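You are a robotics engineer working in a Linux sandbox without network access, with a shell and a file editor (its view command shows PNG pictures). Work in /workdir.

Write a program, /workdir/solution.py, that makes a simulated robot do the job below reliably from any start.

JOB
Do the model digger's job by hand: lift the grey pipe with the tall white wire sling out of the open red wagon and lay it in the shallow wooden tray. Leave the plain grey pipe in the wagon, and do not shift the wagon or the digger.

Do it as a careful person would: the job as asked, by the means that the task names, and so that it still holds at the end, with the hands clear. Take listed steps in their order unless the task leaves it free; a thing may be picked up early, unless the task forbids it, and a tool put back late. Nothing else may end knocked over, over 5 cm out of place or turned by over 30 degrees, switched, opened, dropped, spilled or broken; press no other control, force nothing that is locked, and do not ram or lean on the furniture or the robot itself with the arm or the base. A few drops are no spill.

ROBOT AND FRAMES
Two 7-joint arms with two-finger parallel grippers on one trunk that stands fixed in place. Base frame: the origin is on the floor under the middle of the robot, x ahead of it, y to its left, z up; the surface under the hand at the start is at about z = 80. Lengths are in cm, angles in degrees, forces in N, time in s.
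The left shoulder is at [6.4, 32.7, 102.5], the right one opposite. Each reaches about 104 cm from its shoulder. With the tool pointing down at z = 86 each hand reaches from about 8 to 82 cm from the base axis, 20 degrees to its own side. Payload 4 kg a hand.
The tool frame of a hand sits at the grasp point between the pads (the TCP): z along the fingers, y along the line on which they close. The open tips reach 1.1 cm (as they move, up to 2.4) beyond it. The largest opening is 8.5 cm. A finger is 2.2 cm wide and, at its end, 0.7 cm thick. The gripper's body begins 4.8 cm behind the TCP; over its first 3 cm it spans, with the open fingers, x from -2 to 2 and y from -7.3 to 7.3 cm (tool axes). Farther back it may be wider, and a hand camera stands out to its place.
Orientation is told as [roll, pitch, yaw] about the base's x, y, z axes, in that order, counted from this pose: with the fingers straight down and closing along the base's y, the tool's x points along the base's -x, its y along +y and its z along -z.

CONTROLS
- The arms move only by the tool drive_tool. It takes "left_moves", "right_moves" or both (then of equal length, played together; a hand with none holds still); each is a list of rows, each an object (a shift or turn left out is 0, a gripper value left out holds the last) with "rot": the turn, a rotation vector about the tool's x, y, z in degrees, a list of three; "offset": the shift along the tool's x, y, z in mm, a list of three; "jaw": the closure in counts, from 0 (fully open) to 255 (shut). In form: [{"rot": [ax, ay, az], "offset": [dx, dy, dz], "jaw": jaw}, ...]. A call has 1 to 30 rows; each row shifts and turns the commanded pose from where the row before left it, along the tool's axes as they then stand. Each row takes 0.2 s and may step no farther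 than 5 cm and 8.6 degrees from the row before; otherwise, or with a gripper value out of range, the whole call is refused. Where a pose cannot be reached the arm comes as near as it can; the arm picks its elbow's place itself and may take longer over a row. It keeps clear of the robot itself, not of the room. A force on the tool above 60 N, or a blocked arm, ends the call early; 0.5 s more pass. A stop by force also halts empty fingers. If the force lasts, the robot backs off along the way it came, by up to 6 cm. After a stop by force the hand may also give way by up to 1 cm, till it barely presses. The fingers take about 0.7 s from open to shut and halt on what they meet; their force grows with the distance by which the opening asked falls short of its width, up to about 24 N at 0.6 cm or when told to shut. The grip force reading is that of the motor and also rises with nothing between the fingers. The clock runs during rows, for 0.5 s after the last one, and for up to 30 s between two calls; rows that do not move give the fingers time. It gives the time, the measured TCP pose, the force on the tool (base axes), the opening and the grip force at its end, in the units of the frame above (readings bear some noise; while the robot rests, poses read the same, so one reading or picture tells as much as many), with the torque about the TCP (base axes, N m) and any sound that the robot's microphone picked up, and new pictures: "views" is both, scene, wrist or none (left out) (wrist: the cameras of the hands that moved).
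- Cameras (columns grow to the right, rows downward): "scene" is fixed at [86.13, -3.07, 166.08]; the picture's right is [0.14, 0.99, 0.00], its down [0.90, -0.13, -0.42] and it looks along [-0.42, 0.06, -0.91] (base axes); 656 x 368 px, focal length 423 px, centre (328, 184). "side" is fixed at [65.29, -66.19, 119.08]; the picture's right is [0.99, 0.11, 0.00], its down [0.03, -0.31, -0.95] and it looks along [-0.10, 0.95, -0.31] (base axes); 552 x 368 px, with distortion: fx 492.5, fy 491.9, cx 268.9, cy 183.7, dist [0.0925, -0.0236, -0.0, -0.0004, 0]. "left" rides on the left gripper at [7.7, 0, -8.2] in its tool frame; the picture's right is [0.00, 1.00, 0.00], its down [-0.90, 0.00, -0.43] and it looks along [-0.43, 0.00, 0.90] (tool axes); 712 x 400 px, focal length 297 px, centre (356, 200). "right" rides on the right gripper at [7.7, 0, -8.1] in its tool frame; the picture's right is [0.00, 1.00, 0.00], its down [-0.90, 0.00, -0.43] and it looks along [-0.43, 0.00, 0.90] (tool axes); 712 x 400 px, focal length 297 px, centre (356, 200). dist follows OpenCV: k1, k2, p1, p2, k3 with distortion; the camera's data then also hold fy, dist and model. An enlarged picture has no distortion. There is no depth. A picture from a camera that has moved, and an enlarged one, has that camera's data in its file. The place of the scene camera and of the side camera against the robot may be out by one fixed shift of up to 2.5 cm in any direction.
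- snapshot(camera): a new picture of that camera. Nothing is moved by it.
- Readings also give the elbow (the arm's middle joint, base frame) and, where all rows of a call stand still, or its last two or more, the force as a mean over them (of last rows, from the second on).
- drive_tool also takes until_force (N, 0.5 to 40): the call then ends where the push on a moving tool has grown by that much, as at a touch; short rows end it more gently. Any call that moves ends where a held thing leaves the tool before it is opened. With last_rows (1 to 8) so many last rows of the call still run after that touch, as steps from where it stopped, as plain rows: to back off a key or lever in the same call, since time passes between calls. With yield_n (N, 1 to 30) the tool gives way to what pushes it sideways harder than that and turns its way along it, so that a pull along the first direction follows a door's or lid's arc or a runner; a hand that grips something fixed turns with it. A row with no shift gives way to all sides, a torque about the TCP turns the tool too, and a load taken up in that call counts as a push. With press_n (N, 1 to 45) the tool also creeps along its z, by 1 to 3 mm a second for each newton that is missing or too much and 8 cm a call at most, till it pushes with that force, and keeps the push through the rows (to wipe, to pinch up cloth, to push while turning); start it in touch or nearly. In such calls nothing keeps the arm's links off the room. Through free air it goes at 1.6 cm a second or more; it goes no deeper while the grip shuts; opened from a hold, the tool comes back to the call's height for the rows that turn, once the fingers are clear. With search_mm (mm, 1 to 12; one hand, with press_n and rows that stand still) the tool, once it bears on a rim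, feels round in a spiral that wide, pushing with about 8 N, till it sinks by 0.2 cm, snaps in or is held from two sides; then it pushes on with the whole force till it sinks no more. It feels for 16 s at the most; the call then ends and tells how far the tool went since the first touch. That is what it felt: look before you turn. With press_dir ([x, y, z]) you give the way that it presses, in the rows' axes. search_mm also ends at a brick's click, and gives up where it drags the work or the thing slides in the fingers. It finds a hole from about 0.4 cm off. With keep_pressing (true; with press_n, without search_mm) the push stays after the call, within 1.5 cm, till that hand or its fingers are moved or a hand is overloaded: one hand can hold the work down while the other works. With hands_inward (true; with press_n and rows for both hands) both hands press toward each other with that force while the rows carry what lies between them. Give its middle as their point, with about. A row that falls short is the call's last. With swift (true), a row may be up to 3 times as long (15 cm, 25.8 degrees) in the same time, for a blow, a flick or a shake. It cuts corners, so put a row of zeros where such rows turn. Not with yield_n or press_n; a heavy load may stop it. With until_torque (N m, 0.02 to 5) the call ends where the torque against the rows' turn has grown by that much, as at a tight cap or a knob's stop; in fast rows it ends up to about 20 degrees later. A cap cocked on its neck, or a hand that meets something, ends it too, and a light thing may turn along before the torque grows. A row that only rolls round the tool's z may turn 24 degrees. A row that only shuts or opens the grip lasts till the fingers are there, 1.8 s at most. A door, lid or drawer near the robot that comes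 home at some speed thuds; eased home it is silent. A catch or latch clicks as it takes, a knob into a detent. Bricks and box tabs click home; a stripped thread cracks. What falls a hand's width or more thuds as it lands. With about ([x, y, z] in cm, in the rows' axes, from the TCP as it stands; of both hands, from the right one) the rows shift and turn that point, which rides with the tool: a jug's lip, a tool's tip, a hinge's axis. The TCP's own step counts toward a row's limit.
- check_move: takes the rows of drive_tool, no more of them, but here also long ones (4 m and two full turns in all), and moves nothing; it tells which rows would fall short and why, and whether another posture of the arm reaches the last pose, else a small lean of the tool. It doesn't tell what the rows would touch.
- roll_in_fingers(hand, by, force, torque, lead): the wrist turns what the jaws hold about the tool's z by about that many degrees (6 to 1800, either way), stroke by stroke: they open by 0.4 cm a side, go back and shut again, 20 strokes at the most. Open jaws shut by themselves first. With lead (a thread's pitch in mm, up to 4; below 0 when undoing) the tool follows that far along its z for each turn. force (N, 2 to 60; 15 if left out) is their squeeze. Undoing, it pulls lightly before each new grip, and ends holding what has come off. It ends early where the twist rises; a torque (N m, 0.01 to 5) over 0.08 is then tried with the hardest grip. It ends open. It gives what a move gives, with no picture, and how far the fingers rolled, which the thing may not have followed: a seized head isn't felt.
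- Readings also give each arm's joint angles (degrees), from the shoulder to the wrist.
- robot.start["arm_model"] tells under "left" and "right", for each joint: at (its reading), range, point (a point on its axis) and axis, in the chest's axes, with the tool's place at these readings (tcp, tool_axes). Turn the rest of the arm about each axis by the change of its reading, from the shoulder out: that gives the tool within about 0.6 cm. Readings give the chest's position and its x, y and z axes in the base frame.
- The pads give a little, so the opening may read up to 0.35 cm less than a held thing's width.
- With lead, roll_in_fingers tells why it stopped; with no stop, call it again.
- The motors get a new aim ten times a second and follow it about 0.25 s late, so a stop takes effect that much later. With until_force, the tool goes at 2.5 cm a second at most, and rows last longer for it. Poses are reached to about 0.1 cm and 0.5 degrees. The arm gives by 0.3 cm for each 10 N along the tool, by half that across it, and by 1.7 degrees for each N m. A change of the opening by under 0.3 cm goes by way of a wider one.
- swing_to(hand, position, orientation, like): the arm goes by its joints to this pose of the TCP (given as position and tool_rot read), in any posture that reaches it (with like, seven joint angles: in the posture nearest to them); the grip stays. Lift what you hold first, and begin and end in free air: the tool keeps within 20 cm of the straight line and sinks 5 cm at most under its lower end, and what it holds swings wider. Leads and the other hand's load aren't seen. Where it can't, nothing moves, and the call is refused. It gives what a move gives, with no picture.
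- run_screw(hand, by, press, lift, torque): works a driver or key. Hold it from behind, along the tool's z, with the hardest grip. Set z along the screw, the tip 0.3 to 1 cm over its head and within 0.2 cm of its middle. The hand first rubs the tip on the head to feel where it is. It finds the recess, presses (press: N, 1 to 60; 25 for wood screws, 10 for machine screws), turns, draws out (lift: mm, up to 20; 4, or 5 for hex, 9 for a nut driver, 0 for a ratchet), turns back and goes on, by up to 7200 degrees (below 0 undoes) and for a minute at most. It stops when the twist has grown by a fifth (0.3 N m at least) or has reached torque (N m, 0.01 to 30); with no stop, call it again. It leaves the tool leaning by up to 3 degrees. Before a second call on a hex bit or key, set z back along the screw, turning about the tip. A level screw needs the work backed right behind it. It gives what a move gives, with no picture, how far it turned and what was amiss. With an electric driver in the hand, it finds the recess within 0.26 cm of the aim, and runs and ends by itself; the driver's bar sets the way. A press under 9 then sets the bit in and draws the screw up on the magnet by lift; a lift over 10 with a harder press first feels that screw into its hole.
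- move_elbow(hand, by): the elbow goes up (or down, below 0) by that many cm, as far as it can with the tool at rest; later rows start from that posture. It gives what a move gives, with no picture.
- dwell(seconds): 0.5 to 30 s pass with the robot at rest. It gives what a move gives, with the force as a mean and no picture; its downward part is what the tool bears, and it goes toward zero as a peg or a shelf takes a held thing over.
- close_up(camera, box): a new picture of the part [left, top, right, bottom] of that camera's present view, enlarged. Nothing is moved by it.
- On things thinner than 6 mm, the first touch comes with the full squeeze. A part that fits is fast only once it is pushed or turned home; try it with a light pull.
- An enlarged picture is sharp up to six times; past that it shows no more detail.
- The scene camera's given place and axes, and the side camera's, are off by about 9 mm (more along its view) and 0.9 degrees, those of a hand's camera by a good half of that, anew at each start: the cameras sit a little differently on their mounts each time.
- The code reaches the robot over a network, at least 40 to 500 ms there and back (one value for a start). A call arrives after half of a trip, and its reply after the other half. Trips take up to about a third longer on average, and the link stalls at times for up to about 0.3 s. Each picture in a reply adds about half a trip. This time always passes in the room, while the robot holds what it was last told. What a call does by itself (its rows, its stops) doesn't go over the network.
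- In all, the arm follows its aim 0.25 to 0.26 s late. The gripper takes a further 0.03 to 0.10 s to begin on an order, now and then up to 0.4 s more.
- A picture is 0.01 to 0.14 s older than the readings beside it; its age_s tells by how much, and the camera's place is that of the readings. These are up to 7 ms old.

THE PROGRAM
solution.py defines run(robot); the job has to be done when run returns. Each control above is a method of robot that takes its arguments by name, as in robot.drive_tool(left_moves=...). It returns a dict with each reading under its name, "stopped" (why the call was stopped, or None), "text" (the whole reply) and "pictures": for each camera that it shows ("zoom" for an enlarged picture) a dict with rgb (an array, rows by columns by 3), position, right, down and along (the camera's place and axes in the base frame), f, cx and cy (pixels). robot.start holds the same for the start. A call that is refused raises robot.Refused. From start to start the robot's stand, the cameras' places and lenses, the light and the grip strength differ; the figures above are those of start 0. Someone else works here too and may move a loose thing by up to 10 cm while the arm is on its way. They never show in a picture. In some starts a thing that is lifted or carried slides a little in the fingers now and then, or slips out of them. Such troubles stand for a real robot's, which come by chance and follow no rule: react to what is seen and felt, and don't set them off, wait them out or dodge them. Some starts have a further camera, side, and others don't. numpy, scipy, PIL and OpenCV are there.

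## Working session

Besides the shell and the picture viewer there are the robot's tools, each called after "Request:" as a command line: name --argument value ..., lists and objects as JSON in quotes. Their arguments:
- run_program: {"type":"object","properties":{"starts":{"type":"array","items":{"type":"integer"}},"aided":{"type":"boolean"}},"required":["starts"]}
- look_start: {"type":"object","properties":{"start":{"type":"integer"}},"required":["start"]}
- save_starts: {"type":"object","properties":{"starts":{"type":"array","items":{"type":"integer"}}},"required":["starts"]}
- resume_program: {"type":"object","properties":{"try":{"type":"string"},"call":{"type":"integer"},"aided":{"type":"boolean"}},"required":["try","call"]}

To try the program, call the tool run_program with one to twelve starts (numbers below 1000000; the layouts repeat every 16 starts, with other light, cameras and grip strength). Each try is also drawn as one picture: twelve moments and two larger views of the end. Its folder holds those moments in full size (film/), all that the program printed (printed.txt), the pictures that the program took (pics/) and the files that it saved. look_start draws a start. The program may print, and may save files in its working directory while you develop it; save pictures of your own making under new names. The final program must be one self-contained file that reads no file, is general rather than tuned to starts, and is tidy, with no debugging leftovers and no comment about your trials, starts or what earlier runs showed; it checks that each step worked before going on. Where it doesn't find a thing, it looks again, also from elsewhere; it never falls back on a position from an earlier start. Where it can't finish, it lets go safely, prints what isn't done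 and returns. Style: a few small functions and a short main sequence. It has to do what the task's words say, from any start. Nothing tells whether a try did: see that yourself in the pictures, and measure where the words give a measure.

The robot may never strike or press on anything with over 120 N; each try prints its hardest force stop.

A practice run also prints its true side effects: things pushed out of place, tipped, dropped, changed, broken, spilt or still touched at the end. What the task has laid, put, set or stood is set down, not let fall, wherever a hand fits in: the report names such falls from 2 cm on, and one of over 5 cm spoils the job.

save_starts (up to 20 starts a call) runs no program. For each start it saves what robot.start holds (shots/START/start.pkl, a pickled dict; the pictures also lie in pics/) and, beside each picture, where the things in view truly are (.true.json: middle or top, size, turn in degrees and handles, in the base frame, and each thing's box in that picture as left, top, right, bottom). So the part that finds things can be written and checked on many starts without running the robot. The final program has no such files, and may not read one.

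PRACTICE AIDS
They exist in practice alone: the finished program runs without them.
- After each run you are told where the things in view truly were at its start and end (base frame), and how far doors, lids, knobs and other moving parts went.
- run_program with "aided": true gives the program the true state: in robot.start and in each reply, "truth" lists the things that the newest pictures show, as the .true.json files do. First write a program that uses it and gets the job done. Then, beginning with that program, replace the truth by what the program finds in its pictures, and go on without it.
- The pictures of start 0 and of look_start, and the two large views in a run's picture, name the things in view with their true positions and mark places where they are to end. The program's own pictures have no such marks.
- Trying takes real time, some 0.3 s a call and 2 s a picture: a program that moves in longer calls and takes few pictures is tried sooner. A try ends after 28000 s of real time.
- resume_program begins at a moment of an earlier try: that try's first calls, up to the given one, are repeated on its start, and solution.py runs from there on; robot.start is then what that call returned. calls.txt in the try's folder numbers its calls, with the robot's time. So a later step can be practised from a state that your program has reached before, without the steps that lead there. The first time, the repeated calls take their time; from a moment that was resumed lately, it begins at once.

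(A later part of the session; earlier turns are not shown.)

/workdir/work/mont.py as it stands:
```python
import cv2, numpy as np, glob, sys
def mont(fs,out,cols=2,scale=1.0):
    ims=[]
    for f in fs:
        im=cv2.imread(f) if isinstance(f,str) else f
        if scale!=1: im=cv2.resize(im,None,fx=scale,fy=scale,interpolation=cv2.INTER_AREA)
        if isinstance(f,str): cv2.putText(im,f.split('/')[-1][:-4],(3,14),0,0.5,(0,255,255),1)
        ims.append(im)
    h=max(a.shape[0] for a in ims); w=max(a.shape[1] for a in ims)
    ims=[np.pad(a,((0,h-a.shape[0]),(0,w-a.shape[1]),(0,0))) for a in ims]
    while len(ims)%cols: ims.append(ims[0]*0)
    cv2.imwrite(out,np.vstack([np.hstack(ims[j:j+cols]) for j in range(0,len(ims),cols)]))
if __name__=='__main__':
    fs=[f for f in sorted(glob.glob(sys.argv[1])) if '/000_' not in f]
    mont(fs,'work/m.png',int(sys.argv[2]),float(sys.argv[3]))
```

Request:
run_program --starts '[0,7]' --aided true

```text
start 0: the program ran to its end; ended at 34 s after 28 calls; force stops 0; side effects: none; picture: runs/009_start0/film.png
truly, at the start (base frame, cm): pipe with the wire sling middle [78.9, 7.7, 89.2], turned -90.0 degrees; pipe tray top [61.0, 5.0, 80.3], turned -90.0 degrees; pipe tray middle [61.0, 5.0, 81.0], turned -90.0 degrees
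truly, at the end (base frame, cm): pipe with the wire sling middle [61.2, 5.1, 84.4], turned -92.0 degrees; pipe tray top [61.0, 5.0, 80.3], turned -90.0 degrees; pipe tray middle [61.0, 5.0, 81.0], turned -90.0 degrees; grey pipe middle [76.5, 7.9, 86.3], turned -90.0 degrees; red wagon middle [79.4, 7.5, 84.0], turned -90.0 degrees; lifting hook middle [80.8, 9.3, 98.3], turned to -0.0 degrees (shut 0.0, open 70.0); red wagon second wheelset middle [79.4, 1.2, 82.3], turned to 0.0 degrees (shut 0.0, open 360.0); brown digger bucket middle [83.1, 8.7, 96.9], turned -117.0 degrees; bucket link middle [82.0, 9.0, 101.2], turned to 0.0 degrees (shut 0.0, open 80.0); red wagon first wheelset middle [79.4, -4.1, 82.3], turned to 0.0 degrees (shut 0.0, open 360.0); red wagon third wheelset middle [79.4, 13.6, 82.3], turned to 0.0 degrees (shut 0.0, open 360.0); digger coupler middle [82.7, 8.9, 99.6], turned to -0.0 degrees (shut 0.0, open 22.0); red wagon coupling loop middle [79.4, -7.2, 83.3], turned to -0.0 degrees (shut 0.0, open 50.0); bucket rocker middle [83.2, 8.7, 101.9], turned to -0.0 degrees (shut 0.0, open 80.0); red wagon fourth wheelset middle [79.4, 18.8, 82.3], turned to 0.0 degrees (shut 0.0, open 360.0); servo push rod middle [85.1, 6.8, 104.2], turned to 0.0 degrees (shut 0.0, open 80.0)
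truly, parts that move: lifting hook turns from 0 (shut) to 70 (open) degrees: -0 at the start, -0 to -0 on the way, -0 at the end; bucket link turns from 0 (shut) to 80 (open) degrees: 0 at the start, 0 to 0 on the way, 0 at the end; digger coupler turns from 0 (shut) to 22 (open) degrees: -0 at the start, -0 to -0 on the way, -0 at the end; bucket rocker turns from 0 (shut) to 80 (open) degrees: -0 at the start, -0 to -0 on the way, -0 at the end; servo push rod turns from 0 (shut) to 80 (open) degrees: 0 at the start, 0 to 0 on the way, 0 at the end; red wagon second wheelset turns from 0 (shut) to 360 (open) degrees: 0 at the start, 0 to 0 on the way, 0 at the end; digger stick turns from 0 (shut) to 28 (open) degrees: -0 at the start, -0 to -0 on the way, -0 at the end; red wagon third wheelset turns from 0 (shut) to 360 (open) degrees: 0 at the start, 0 to 0 on the way, 0 at the end

start 7: the program ran to its end; ended at 39 s after 28 calls; force stops 0; side effects: none; picture: runs/009_start7/film.png
truly, at the start (base frame, cm): pipe with the wire sling middle [83.9, 2.7, 89.2], turned -90.0 degrees; pipe tray top [66.0, 0.0, 80.3], turned -90.0 degrees; pipe tray middle [66.0, 0.0, 81.0], turned -90.0 degrees; tied bundle of pipes middle [82.7, 33.3, 87.2], turned -90.0 degrees; yellow wagon middle [84.4, 32.8, 84.0], turned -90.0 degrees; yellow wagon coupling loop middle [84.4, 18.1, 83.3], turned to -0.0 degrees (shut 0.0, open 50.0); yellow wagon second wheelset middle [84.4, 26.5, 82.3], turned to -0.0 degrees (shut 0.0, open 360.0); yellow wagon first wheelset middle [84.4, 21.2, 82.3], turned to -0.0 degrees (shut 0.0, open 360.0); lifting hook middle [85.8, 4.3, 98.3], turned to -0.0 degrees (shut 0.0, open 70.0); pipe with the small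 wire loop middle [86.3, 34.5, 87.1], turned -90.0 degrees; grey pipe middle [81.5, 2.9, 86.3], turned -90.0 degrees; red wagon fourth wheelset middle [84.4, 13.8, 82.3], turned to 0.0 degrees (shut 0.0, open 360.0); red wagon coupling loop middle [84.4, -12.2, 83.3], turned to -0.0 degrees (shut 0.0, open 50.0); bucket link middle [87.0, 4.0, 101.2], turned to 0.0 degrees (shut 0.0, open 80.0); brown digger bucket middle [88.1, 3.7, 96.9], turned -117.0 degrees; digger coupler middle [87.7, 3.9, 99.6], turned to -0.0 degrees (shut 0.0, open 22.0)
truly, at the end (base frame, cm): pipe with the wire sling middle [67.9, -0.4, 85.4], turned -46.0 degrees; pipe tray top [66.0, 0.0, 80.3], turned -90.0 degrees; pipe tray middle [66.0, 0.0, 81.0], turned -90.0 degrees; grey pipe middle [81.5, 3.0, 86.3], turned -90.0 degrees; red wagon middle [84.4, 2.5, 84.0], turned -90.0 degrees; lifting hook middle [85.8, 4.3, 98.3], turned to -0.0 degrees (shut 0.0, open 70.0); red wagon second wheelset middle [84.4, -3.8, 82.3], turned to -0.1 degrees (shut 0.0, open 360.0); brown digger bucket middle [88.1, 3.7, 96.9], turned -117.0 degrees; bucket link middle [87.0, 4.0, 101.2], turned to 0.0 degrees (shut 0.0, open 80.0); red wagon first wheelset middle [84.4, -9.1, 82.3], turned to -0.1 degrees (shut 0.0, open 360.0); digger coupler middle [87.7, 3.9, 99.6], turned to -0.0 degrees (shut 0.0, open 22.0); red wagon third wheelset middle [84.4, 8.6, 82.3], turned to -0.1 degrees (shut 0.0, open 360.0); red wagon coupling loop middle [84.4, -12.2, 83.3], turned to -0.0 degrees (shut 0.0, open 50.0); bucket rocker middle [88.2, 3.7, 101.9], turned to -0.0 degrees (shut 0.0, open 80.0); red wagon fourth wheelset middle [84.4, 13.8, 82.3], turned to -0.1 degrees (shut 0.0, open 360.0); servo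 push rod middle [90.0, 1.8, 104.2], turned to 0.0 degrees (shut 0.0, open 80.0)
truly, parts that move: yellow wagon coupling loop turns from 0 (shut) to 50 (open) degrees: -0 at the start, -0 to -0 on the way, -0 at the end; yellow wagon second wheelset turns from 0 (shut) to 360 (open) degrees: -0 at the start, -0 to -0 on the way, -0 at the end; yellow wagon first wheelset turns from 0 (shut) to 360 (open) degrees: -0 at the start, -0 to -0 on the way, -0 at the end; lifting hook turns from 0 (shut) to 70 (open) degrees: -0 at the start, -0 to -0 on the way, -0 at the end; red wagon fourth wheelset turns from 0 (shut) to 360 (open) degrees: 0 at the start, -0.1 to 0 on the way, -0.1 at the end; red wagon coupling loop turns from 0 (shut) to 50 (open) degrees: -0 at the start, -0 to -0 on the way, -0 at the end; bucket link turns from 0 (shut) to 80 (open) degrees: 0 at the start, 0 to 0 on the way, 0 at the end; digger coupler turns from 0 (shut) to 22 (open) degrees: -0 at the start, -0 to -0 on the way, -0 at the end
```

```bash
cd /workdir; for d in $(ls -d runs/009_*); do echo $d; grep -e '^   ' -e 'stopped' -e '^\[' -e ^shut $d/log.txt | cut -c1-120; done; python3 - <<'EOF'
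import sys,glob; sys.path.insert(0,'work')
from mont import mont
g=[f for f in sorted(glob.glob('runs/009_start0/pics/*.png')) if '/000_' not in f]
mont([g[1],g[2],g[4],g[5],g[8],g[9]],'work/m.png',2,0.8)
EOF
```

```text
runs/009_start0
    pre [([5.8, 0.7, -3.9], [78.9, 7.7, 89.2], -90.0, 0), ([76.5, 7.9, 86.3], -90.0, 0), ([79.4, 7.5, 84.0], -90.0, 0), 
[50.9, 63.9, 14.4, 80.2, -53.9, -49.6, 82.7]
    at [([1.0, 0.4, -3.5], [78.9, 7.7, 89.2], -90.0, 0), ([76.5, 7.9, 86.3], -90.0, 0), ([79.4, 7.5, 84.0], -90.0, 0)]
shut 0.49 0.6
    shut [([1.1, 0.4, -3.3], [79.0, 7.7, 89.4], -91.0, 2), ([76.5, 7.9, 86.3], -90.0, 0), ([79.4, 7.5, 84.0], -90.0, 0)]
    up [([1.1, 0.5, -3.3], [79.3, 8.0, 90.8], -92.0, 4), ([76.5, 7.9, 86.3], -90.0, 0), ([79.4, 7.5, 84.0], -90.0, 0)]
    lifted [([1.0, 0.5, -3.3], [77.1, 7.9, 92.4], -91.0, 3), ([76.5, 7.9, 86.3], -90.0, 0), ([79.4, 7.5, 84.0], -90.0, 0
    over [([0.9, 0.4, -3.3], [60.8, 5.0, 92.3], -91.0, 3), ([76.5, 7.9, 86.3], -90.0, 0), ([79.4, 7.5, 84.0], -90.0, 0),
[63.8, 61.2, 10.2, 108.5, -57.4, -70.4, 67.2]
    low [([1.2, 0.4, -3.3], [61.3, 4.8, 85.3], -93.0, 4), ([76.5, 7.9, 86.3], -90.0, 0), ([79.4, 7.5, 84.0], -90.0, 0), 
    down [([1.2, 0.3, -3.2], [61.2, 5.1, 84.4], -92.0, 0), ([76.5, 7.9, 86.3], -90.0, 0), ([79.4, 7.5, 84.0], -90.0, 0),
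[0.4, 0.3, 0.1]
    end [([5.2, 0.5, -3.6], [61.2, 5.1, 84.4], -92.0, 0), ([76.5, 7.9, 86.3], -90.0, 0), ([79.4, 7.5, 84.0], -90.0, 0), 
runs/009_start7
    pre [([5.9, 0.7, -4.0], [83.9, 2.7, 89.2], -90.0, 0), ([81.5, 2.9, 86.3], -90.0, 0), ([84.4, 2.5, 84.0], -90.0, 0), 
[34.7, 64.1, -2.2, 77.8, -41.8, -53.7, 88.8]
    at [([0.9, 0.3, -3.4], [83.9, 2.7, 89.2], -90.0, 0), ([81.5, 2.9, 86.3], -90.0, 0), ([84.4, 2.5, 84.0], -90.0, 0)]
shut 0.41 0.1
    shut [([1.0, 0.2, -3.3], [84.0, 2.6, 89.3], -91.0, 2), ([81.5, 2.9, 86.3], -90.0, 0), ([84.4, 2.5, 84.0], -90.0, 0)]
    up [([1.1, -0.1, -3.6], [84.3, 2.3, 90.4], -91.0, 3), ([81.5, 2.9, 86.3], -90.0, 0), ([84.4, 2.5, 84.0], -90.0, 0)]
    lifted [([1.6, -0.5, -4.0], [82.5, 1.8, 91.8], -86.0, 7), ([81.5, 3.0, 86.3], -90.0, 0), ([84.4, 2.5, 84.0], -90.0, 
    over [([2.1, 0.5, -4.2], [67.3, -0.1, 91.6], -51.0, 20), ([81.5, 3.0, 86.3], -90.0, 0), ([84.4, 2.5, 84.0], -90.0, 0
[44.7, 61.3, -4.2, 109.0, -45.0, -79.3, 72.8]
    low [([3.1, -0.1, -3.0], [68.2, -0.3, 85.5], -45.0, 6), ([81.5, 3.0, 86.3], -90.0, 0), ([84.4, 2.5, 84.0], -90.0, 0)
    down [([3.1, -0.0, -2.2], [68.1, -0.3, 85.5], -46.0, 6), ([81.5, 3.0, 86.3], -90.0, 0), ([84.4, 2.5, 84.0], -90.0, 0
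[-0.3, -0.4, 2.6]
    end [([7.0, 0.1, -2.6], [67.9, -0.4, 85.4], -46.0, 8), ([81.5, 3.0, 86.3], -90.0, 0), ([84.4, 2.5, 84.0], -90.0, 0),
```

View /workdir/work/m.png

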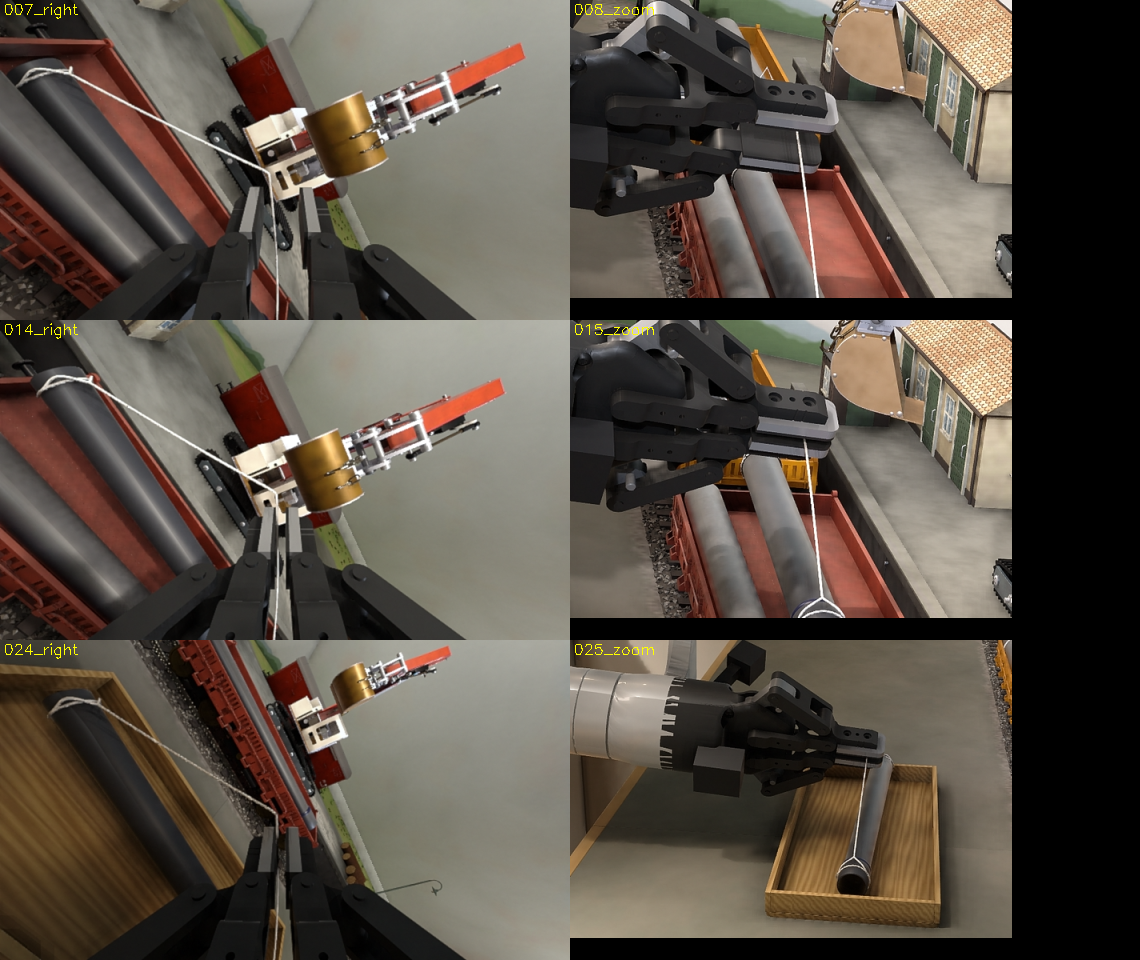

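```bash
cd /workdir && cat work/base.py && cat work/exp5.py && ls runs shots
```

```text
import numpy as np, cv2, pickle, time
from scipy.spatial.transform import Rotation as Rot
LOG=open('log.txt','a')
def log(*a): print(*a,file=LOG,flush=True)
DOWN = np.diag([-1.0, 1.0, -1.0])
def unit(v):
    v=np.asarray(v,float); return v/np.linalg.norm(v)
def pose(r, hand):
    return np.array(r[hand+'_position'],float), Rot.from_euler('xyz', r[hand+'_tool_rot'], degrees=True).as_matrix() @ DOWN
def rpy(R):
    return Rot.from_matrix(R @ DOWN).as_euler('xyz', degrees=True).tolist()
def frame(z, xhint):
    z=unit(z); x=unit(np.asarray(xhint,float)-z*np.dot(xhint,z)); return np.column_stack([x,np.cross(z,x),z])
def rows_to(p0,R0,p1,R1,step=3.0,turn=7.0,jaw=None):
    rv=Rot.from_matrix(R0.T@R1).as_rotvec()
    n=int(max(1,np.ceil(np.linalg.norm(p1-p0)/step),np.ceil(np.degrees(np.linalg.norm(rv))/turn)))
    rows=[]; R=R0
    for i in range(n):
        row={'offset':(R.T@(p1-p0)*10/n).tolist(),'rot':np.degrees(rv/n).tolist()}
        if jaw is not None: row['jaw']=jaw
        rows.append(row); R=R@Rot.from_rotvec(rv/n).as_matrix()
    return rows
class Arm:
    def __init__(s,robot,hand): s.robot=robot; s.hand=hand; s.last=robot.start
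    def go(s,p,R,step=3.0,jaw=None,**kw):
        p0,R0=pose(s.last,s.hand); rows=rows_to(p0,R0,np.array(p,float),R,step,jaw=jaw)
        for i in range(0,len(rows),30):
            s.last=s.robot.drive_tool(**{s.hand+'_moves':rows[i:i+30]},**kw)
            if s.last['stopped']: break
        p1,R1=pose(s.last,s.hand)
        log('go',s.last['t'],np.round(p,2),'err',np.round(p1-p,2),(s.last['stopped'] or '')[:60],'open',s.last[s.hand+'_opening'],s.last[s.hand+'_finger_force'])
        return s.last
    def jaw(s,j,n=1):
        s.last=s.robot.drive_tool(**{s.hand+'_moves':[{'jaw':j}]*n}); log('jaw',s.last['t'],j,s.last[s.hand+'_opening'],s.last[s.hand+'_finger_force'],s.last[s.hand+'_ft_force'],s.last[s.hand+'_torque']); return s.last
def project(c,P):
    d=np.asarray(P,float)-c['position']; z=d@c['along']
    return np.stack([c['cx']+c['f']*(d@c['right'])/z, c['cy']+c['f']*(d@c['down'])/z],-1)
def truth(r,name):
    t=r['truth']
    if isinstance(t,dict): t=t.get('things',t)
    return [x for x in t if x['name']==name and 'centre' in x][0]

def show(robot,a,tag,cam='right'):
    r=robot.snapshot(camera=cam)
    out=[]; p,R=pose(a.last,a.hand)
    for n in ['pipe with the wire sling','grey pipe','red wagon','pipe tray']:
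        try:
            t=truth(r,n); out.append((np.round(np.array(t['centre'])-p,1).tolist() if 'sling' in n else '',t['centre'],t['yaw'],t['tilt']))
        except IndexError: pass
    log('   ',tag,str(out).replace("'', ",'')); return r
def leg(t,depth=1.0,along=2.2,tt=83):
    c=np.array(t['centre']); ya=np.radians(t['yaw']+180); e=np.array([np.cos(ya),np.sin(ya),0]); up=np.array([0,0,1.]); f=np.cross(e,up)
    sl=np.radians(26.8); d=np.cos(sl)*e+np.sin(sl)*up; n=np.sin(sl)*e-np.cos(sl)*up
    tt=np.radians(tt); z=np.cos(tt)*n+np.sin(tt)*f
    apex=np.array([c[0],c[1],t['foot_top_z'][1]-0.05])+1.8*e
    return apex-along*d-depth*z, frame(z,d)
def run(robot):
    t=truth(robot.start,'pipe with the wire sling'); c=np.array(t['centre'])
    T=np.array(truth(robot.start,'pipe tray')['centre'])
    a=Arm(robot,'right'); side='side' in robot.start['pictures']
    def zoom(P,w=14):
        if side:
            cam=robot.start['pictures']['side']; u=project(cam,P); s=w*cam['f']/np.dot(P-cam['position'],cam['along'])/2
            if 0<u[0]<552 and 0<u[1]<368: robot.close_up(camera='side',box=[max(0,u[0]-1.5*s),max(0,u[1]-s),min(552,u[0]+1.5*s),min(368,u[1]+s)])
    g,R=leg(t); z=R[:,2]; up=R[:,1]*np.sign(R[2,1])
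    a.go(g-16*z+[0,0,6],R,jaw=195); a.go(g-5*z+0.35*up,R)
    r=show(robot,a,'pre'); t=truth(r,'pipe with the wire sling'); c=np.array(t['centre']); g,R=leg(t)
    a.go(g+0.35*up,R,step=1.0); a.go(g+0.35*up,R,step=1.0)
    log(a.last['right_joint angles'])
    show(robot,a,'at'); zoom(g+[2,0,1])
    g=g+0.35*up
    a.last=robot.drive_tool(right_moves=[{'jaw':j} for j in (204,213,222,231,241)]); log('shut',a.last['right_opening'],a.last['right_finger_force'])
    show(robot,a,'shut')
    a.go(g+[0.25,0,0.5],R,step=0.3); a.go(g+[0.2,0,1.4],R,step=0.4)
    show(robot,a,'up'); zoom(g+[2,0,1])
    a.go(g+[-0.4,0,2.3],R,step=0.4); a.go(g+[-2,0,3.1],R,step=0.6)
    show(robot,a,'lifted')
    sh=T-c; sh[2]=0
    a.go(g+sh+[0,0,3.1],R,step=1.5); show(robot,a,'over')
    a.go(g+sh+[0,0,-3.9],R,step=1.0)
    log(a.last['right_joint angles'])
    show(robot,a,'low'); zoom(g+sh+[-4,0,-6],24)
    a.last=robot.drive_tool(right_moves=[{'jaw':j} for j in (231,222,213,204,195)])
    a.go(g+sh+[0,0,-4.75]-0.25*up,R,step=0.2)
    show(robot,a,'down'); log(a.last['right_ft_force'])
    p,_=pose(a.last,'right'); a.go(p-4*z,R,step=0.7)
    show(robot,a,'end')
    a.go(p-8*z+[0,0,6],R)
    robot.snapshot(camera='scene')
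runs:
002_start0
003_start0
004_start0
004_start1
004_start2
004_start3
004_start4
004_start5
004_start6
004_start7
005_start1
005_start2
005_start4
005_start7
006_start7
007_start2
007_start7
008_start2
008_start7
009_start0
009_start7

shots:
0
1
10
11
12
13
14
15
2
3
4
5
6
7
8
9
```

View /workdir/start0/pics/000_side.png

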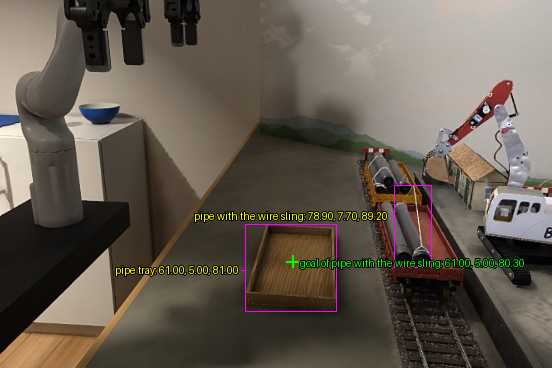

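```bash
cd /workdir && ls runs/009_start7 runs/009_start7/pics && cat runs/009_start7/log.txt && cat runs/009_start0/log.txt; cat work/mont.py
```

```text
runs/009_start7:
calls.txt
film
film.png
log.txt
pics
printed.txt
solution.py

runs/009_start7/pics:
000_left.json
000_left.png
000_right.json
000_right.png
000_scene.json
000_scene.png
000_side.json
000_side.png
004_right.json
004_right.png
007_right.json
007_right.png
008_zoom.json
008_zoom.png
011_right.json
011_right.png
014_right.json
014_right.png
015_zoom.json
015_zoom.png
019_right.json
019_right.png
022_right.json
022_right.png
024_right.json
024_right.png
025_zoom.json
025_zoom.png
029_right.json
029_right.png
031_right.json
031_right.png
034_scene.json
034_scene.png
go 4.8 [ 67.03   1.6  100.01] err [-0.02  0.04 -0.05]  open 2.0 0.2
go 6.8 [77.99  2.05 93.12] err [ 0.06 -0.08  0.12]  open 2.0 0.0
    pre [([5.9, 0.7, -4.0], [83.9, 2.7, 89.2], -90.0, 0), ([81.5, 2.9, 86.3], -90.0, 0), ([84.4, 2.5, 84.0], -90.0, 0), ([66.0, 0.0, 81.0], -90.0, 0)]
go 9.2 [82.95  2.32 92.58] err [-0.09 -0.04 -0.05]  open 2.0 0.1
go 10.5 [82.95  2.32 92.58] err [0.05 0.05 0.04]  open 2.0 0.1
[34.7, 64.1, -2.2, 77.8, -41.8, -53.7, 88.8]
    at [([0.9, 0.3, -3.4], [83.9, 2.7, 89.2], -90.0, 0), ([81.5, 2.9, 86.3], -90.0, 0), ([84.4, 2.5, 84.0], -90.0, 0)]
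shut 0.41 0.1
    shut [([1.0, 0.2, -3.3], [84.0, 2.6, 89.3], -91.0, 2), ([81.5, 2.9, 86.3], -90.0, 0), ([84.4, 2.5, 84.0], -90.0, 0)]
go 15.9 [83.2   2.32 93.08] err [-0.06 -0.03 -0.07]  open 0.41 0.1
go 17.4 [83.15  2.32 93.98] err [0.05 0.11 0.01]  open 0.41 0.2
    up [([1.1, -0.1, -3.6], [84.3, 2.3, 90.4], -91.0, 3), ([81.5, 2.9, 86.3], -90.0, 0), ([84.4, 2.5, 84.0], -90.0, 0)]
go 20.1 [82.55  2.32 94.88] err [ 0.01 -0.    0.01]  open 0.41 0.0
go 21.6 [80.95  2.32 95.68] err [-0.05 -0.03  0.08]  open 0.41 0.0
    lifted [([1.6, -0.5, -4.0], [82.5, 1.8, 91.8], -86.0, 7), ([81.5, 3.0, 86.3], -90.0, 0), ([84.4, 2.5, 84.0], -90.0, 0)]
go 25.4 [65.05 -0.38 95.68] err [ 0.1  -0.17  0.08]  open 0.41 0.3
    over [([2.1, 0.5, -4.2], [67.3, -0.1, 91.6], -51.0, 20), ([81.5, 3.0, 86.3], -90.0, 0), ([84.4, 2.5, 84.0], -90.0, 0), ([66.0, 0.0, 81.0], -90.0, 0)]
go 28.5 [65.05 -0.38 88.68] err [ 0.05  0.16 -0.17]  open 0.41 0.1
[44.7, 61.3, -4.2, 109.0, -45.0, -79.3, 72.8]
    low [([3.1, -0.1, -3.0], [68.2, -0.3, 85.5], -45.0, 6), ([81.5, 3.0, 86.3], -90.0, 0), ([84.4, 2.5, 84.0], -90.0, 0), ([66.0, 0.0, 81.0], -90.0, 0)]
go 33.5 [65.02 -0.26 87.61] err [ 0.01 -0.02  0.14]  open 2.08 1.0
    down [([3.1, -0.0, -2.2], [68.1, -0.3, 85.5], -46.0, 6), ([81.5, 3.0, 86.3], -90.0, 0), ([84.4, 2.5, 84.0], -90.0, 0), ([66.0, 0.0, 81.0], -90.0, 0)]
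[-0.3, -0.4, 2.6]
go 36.3 [61.06 -0.5  88.19] err [-0.17 -0.01 -0.17]  open 2.05 0.1
    end [([7.0, 0.1, -2.6], [67.9, -0.4, 85.4], -46.0, 8), ([81.5, 3.0, 86.3], -90.0, 0), ([84.4, 2.5, 84.0], -90.0, 0), ([66.0, 0.0, 81.0], -90.0, 0)]
go 38.4 [57.09 -0.72 94.62] err [0.11 0.05 0.12]  open 2.05 0.1
go 4.7 [ 62.03   6.6  100.01] err [-0.05  0.05  0.08]  open 2.01 0.0
go 6.6 [72.99  7.05 93.12] err [ 0.1   0.   -0.02]  open 2.01 0.1
    pre [([5.8, 0.7, -3.9], [78.9, 7.7, 89.2], -90.0, 0), ([76.5, 7.9, 86.3], -90.0, 0), ([79.4, 7.5, 84.0], -90.0, 0), ([61.0, 5.0, 81.0], -90.0, 0)]
go 8.8 [77.95  7.32 92.58] err [ 0.17  0.01 -0.21]  open 2.01 0.0
go 9.7 [77.95  7.32 92.58] err [-0.04  0.02  0.15]  open 2.01 0.1
[50.9, 63.9, 14.4, 80.2, -53.9, -49.6, 82.7]
    at [([1.0, 0.4, -3.5], [78.9, 7.7, 89.2], -90.0, 0), ([76.5, 7.9, 86.3], -90.0, 0), ([79.4, 7.5, 84.0], -90.0, 0)]
shut 0.49 0.6
    shut [([1.1, 0.4, -3.3], [79.0, 7.7, 89.4], -91.0, 2), ([76.5, 7.9, 86.3], -90.0, 0), ([79.4, 7.5, 84.0], -90.0, 0)]
go 14.1 [78.2   7.32 93.08] err [-0.17 -0.14 -0.06]  open 0.49 0.5
go 15.4 [78.15  7.32 93.98] err [-0.    0.23  0.12]  open 0.49 0.0
    up [([1.1, 0.5, -3.3], [79.3, 8.0, 90.8], -92.0, 4), ([76.5, 7.9, 86.3], -90.0, 0), ([79.4, 7.5, 84.0], -90.0, 0)]
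go 17.6 [77.55  7.32 94.88] err [-0.04 -0.09  0.04]  open 0.49 0.1
go 19.0 [75.95  7.32 95.68] err [ 0.17  0.09 -0.01]  open 0.49 0.5
    lifted [([1.0, 0.5, -3.3], [77.1, 7.9, 92.4], -91.0, 3), ([76.5, 7.9, 86.3], -90.0, 0), ([79.4, 7.5, 84.0], -90.0, 0)]
go 22.3 [60.05  4.62 95.68] err [-0.18 -0.05 -0.05]  open 0.49 0.2
    over [([0.9, 0.4, -3.3], [60.8, 5.0, 92.3], -91.0, 3), ([76.5, 7.9, 86.3], -90.0, 0), ([79.4, 7.5, 84.0], -90.0, 0), ([61.0, 5.0, 81.0], -90.0, 0)]
go 24.9 [60.05  4.62 88.68] err [ 0.05 -0.21 -0.07]  open 0.49 0.1
[63.8, 61.2, 10.2, 108.5, -57.4, -70.4, 67.2]
    low [([1.2, 0.4, -3.3], [61.3, 4.8, 85.3], -93.0, 4), ([76.5, 7.9, 86.3], -90.0, 0), ([79.4, 7.5, 84.0], -90.0, 0), ([61.0, 5.0, 81.0], -90.0, 0)]
go 29.5 [60.02  4.74 87.61] err [0.01 0.09 0.04]  open 2.04 0.0
    down [([1.2, 0.3, -3.2], [61.2, 5.1, 84.4], -92.0, 0), ([76.5, 7.9, 86.3], -90.0, 0), ([79.4, 7.5, 84.0], -90.0, 0), ([61.0, 5.0, 81.0], -90.0, 0)]
[0.4, 0.3, 0.1]
go 31.8 [56.06  4.61 88.09] err [-0.06 -0.05 -0.04]  open 2.04 0.0
    end [([5.2, 0.5, -3.6], [61.2, 5.1, 84.4], -92.0, 0), ([76.5, 7.9, 86.3], -90.0, 0), ([79.4, 7.5, 84.0], -90.0, 0), ([61.0, 5.0, 81.0], -90.0, 0)]
go 33.6 [52.09  4.39 94.52] err [-0.01  0.19 -0.09]  open 2.04 0.0
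import cv2, numpy as np, glob, sys
def mont(fs,out,cols=2,scale=1.0):
    ims=[]
    for f in fs:
        im=cv2.imread(f) if isinstance(f,str) else f
        if scale!=1: im=cv2.resize(im,None,fx=scale,fy=scale,interpolation=cv2.INTER_AREA)
        if isinstance(f,str): cv2.putText(im,f.split('/')[-1][:-4],(3,14),0,0.5,(0,255,255),1)
        ims.append(im)
    h=max(a.shape[0] for a in ims); w=max(a.shape[1] for a in ims)
    ims=[np.pad(a,((0,h-a.shape[0]),(0,w-a.shape[1]),(0,0))) for a in ims]
    while len(ims)%cols: ims.append(ims[0]*0)
    cv2.imwrite(out,np.vstack([np.hstack(ims[j:j+cols]) for j in range(0,len(ims),cols)]))
if __name__=='__main__':
    fs=[f for f in sorted(glob.glob(sys.argv[1])) if '/000_' not in f]
    mont(fs,'work/m.png',int(sys.argv[2]),float(sys.argv[3]))
```

```bash
cd /workdir && python work/mont.py 'runs/009_start7/pics/0[01]*.png' 2 1.0
```

```text
(no output)
```

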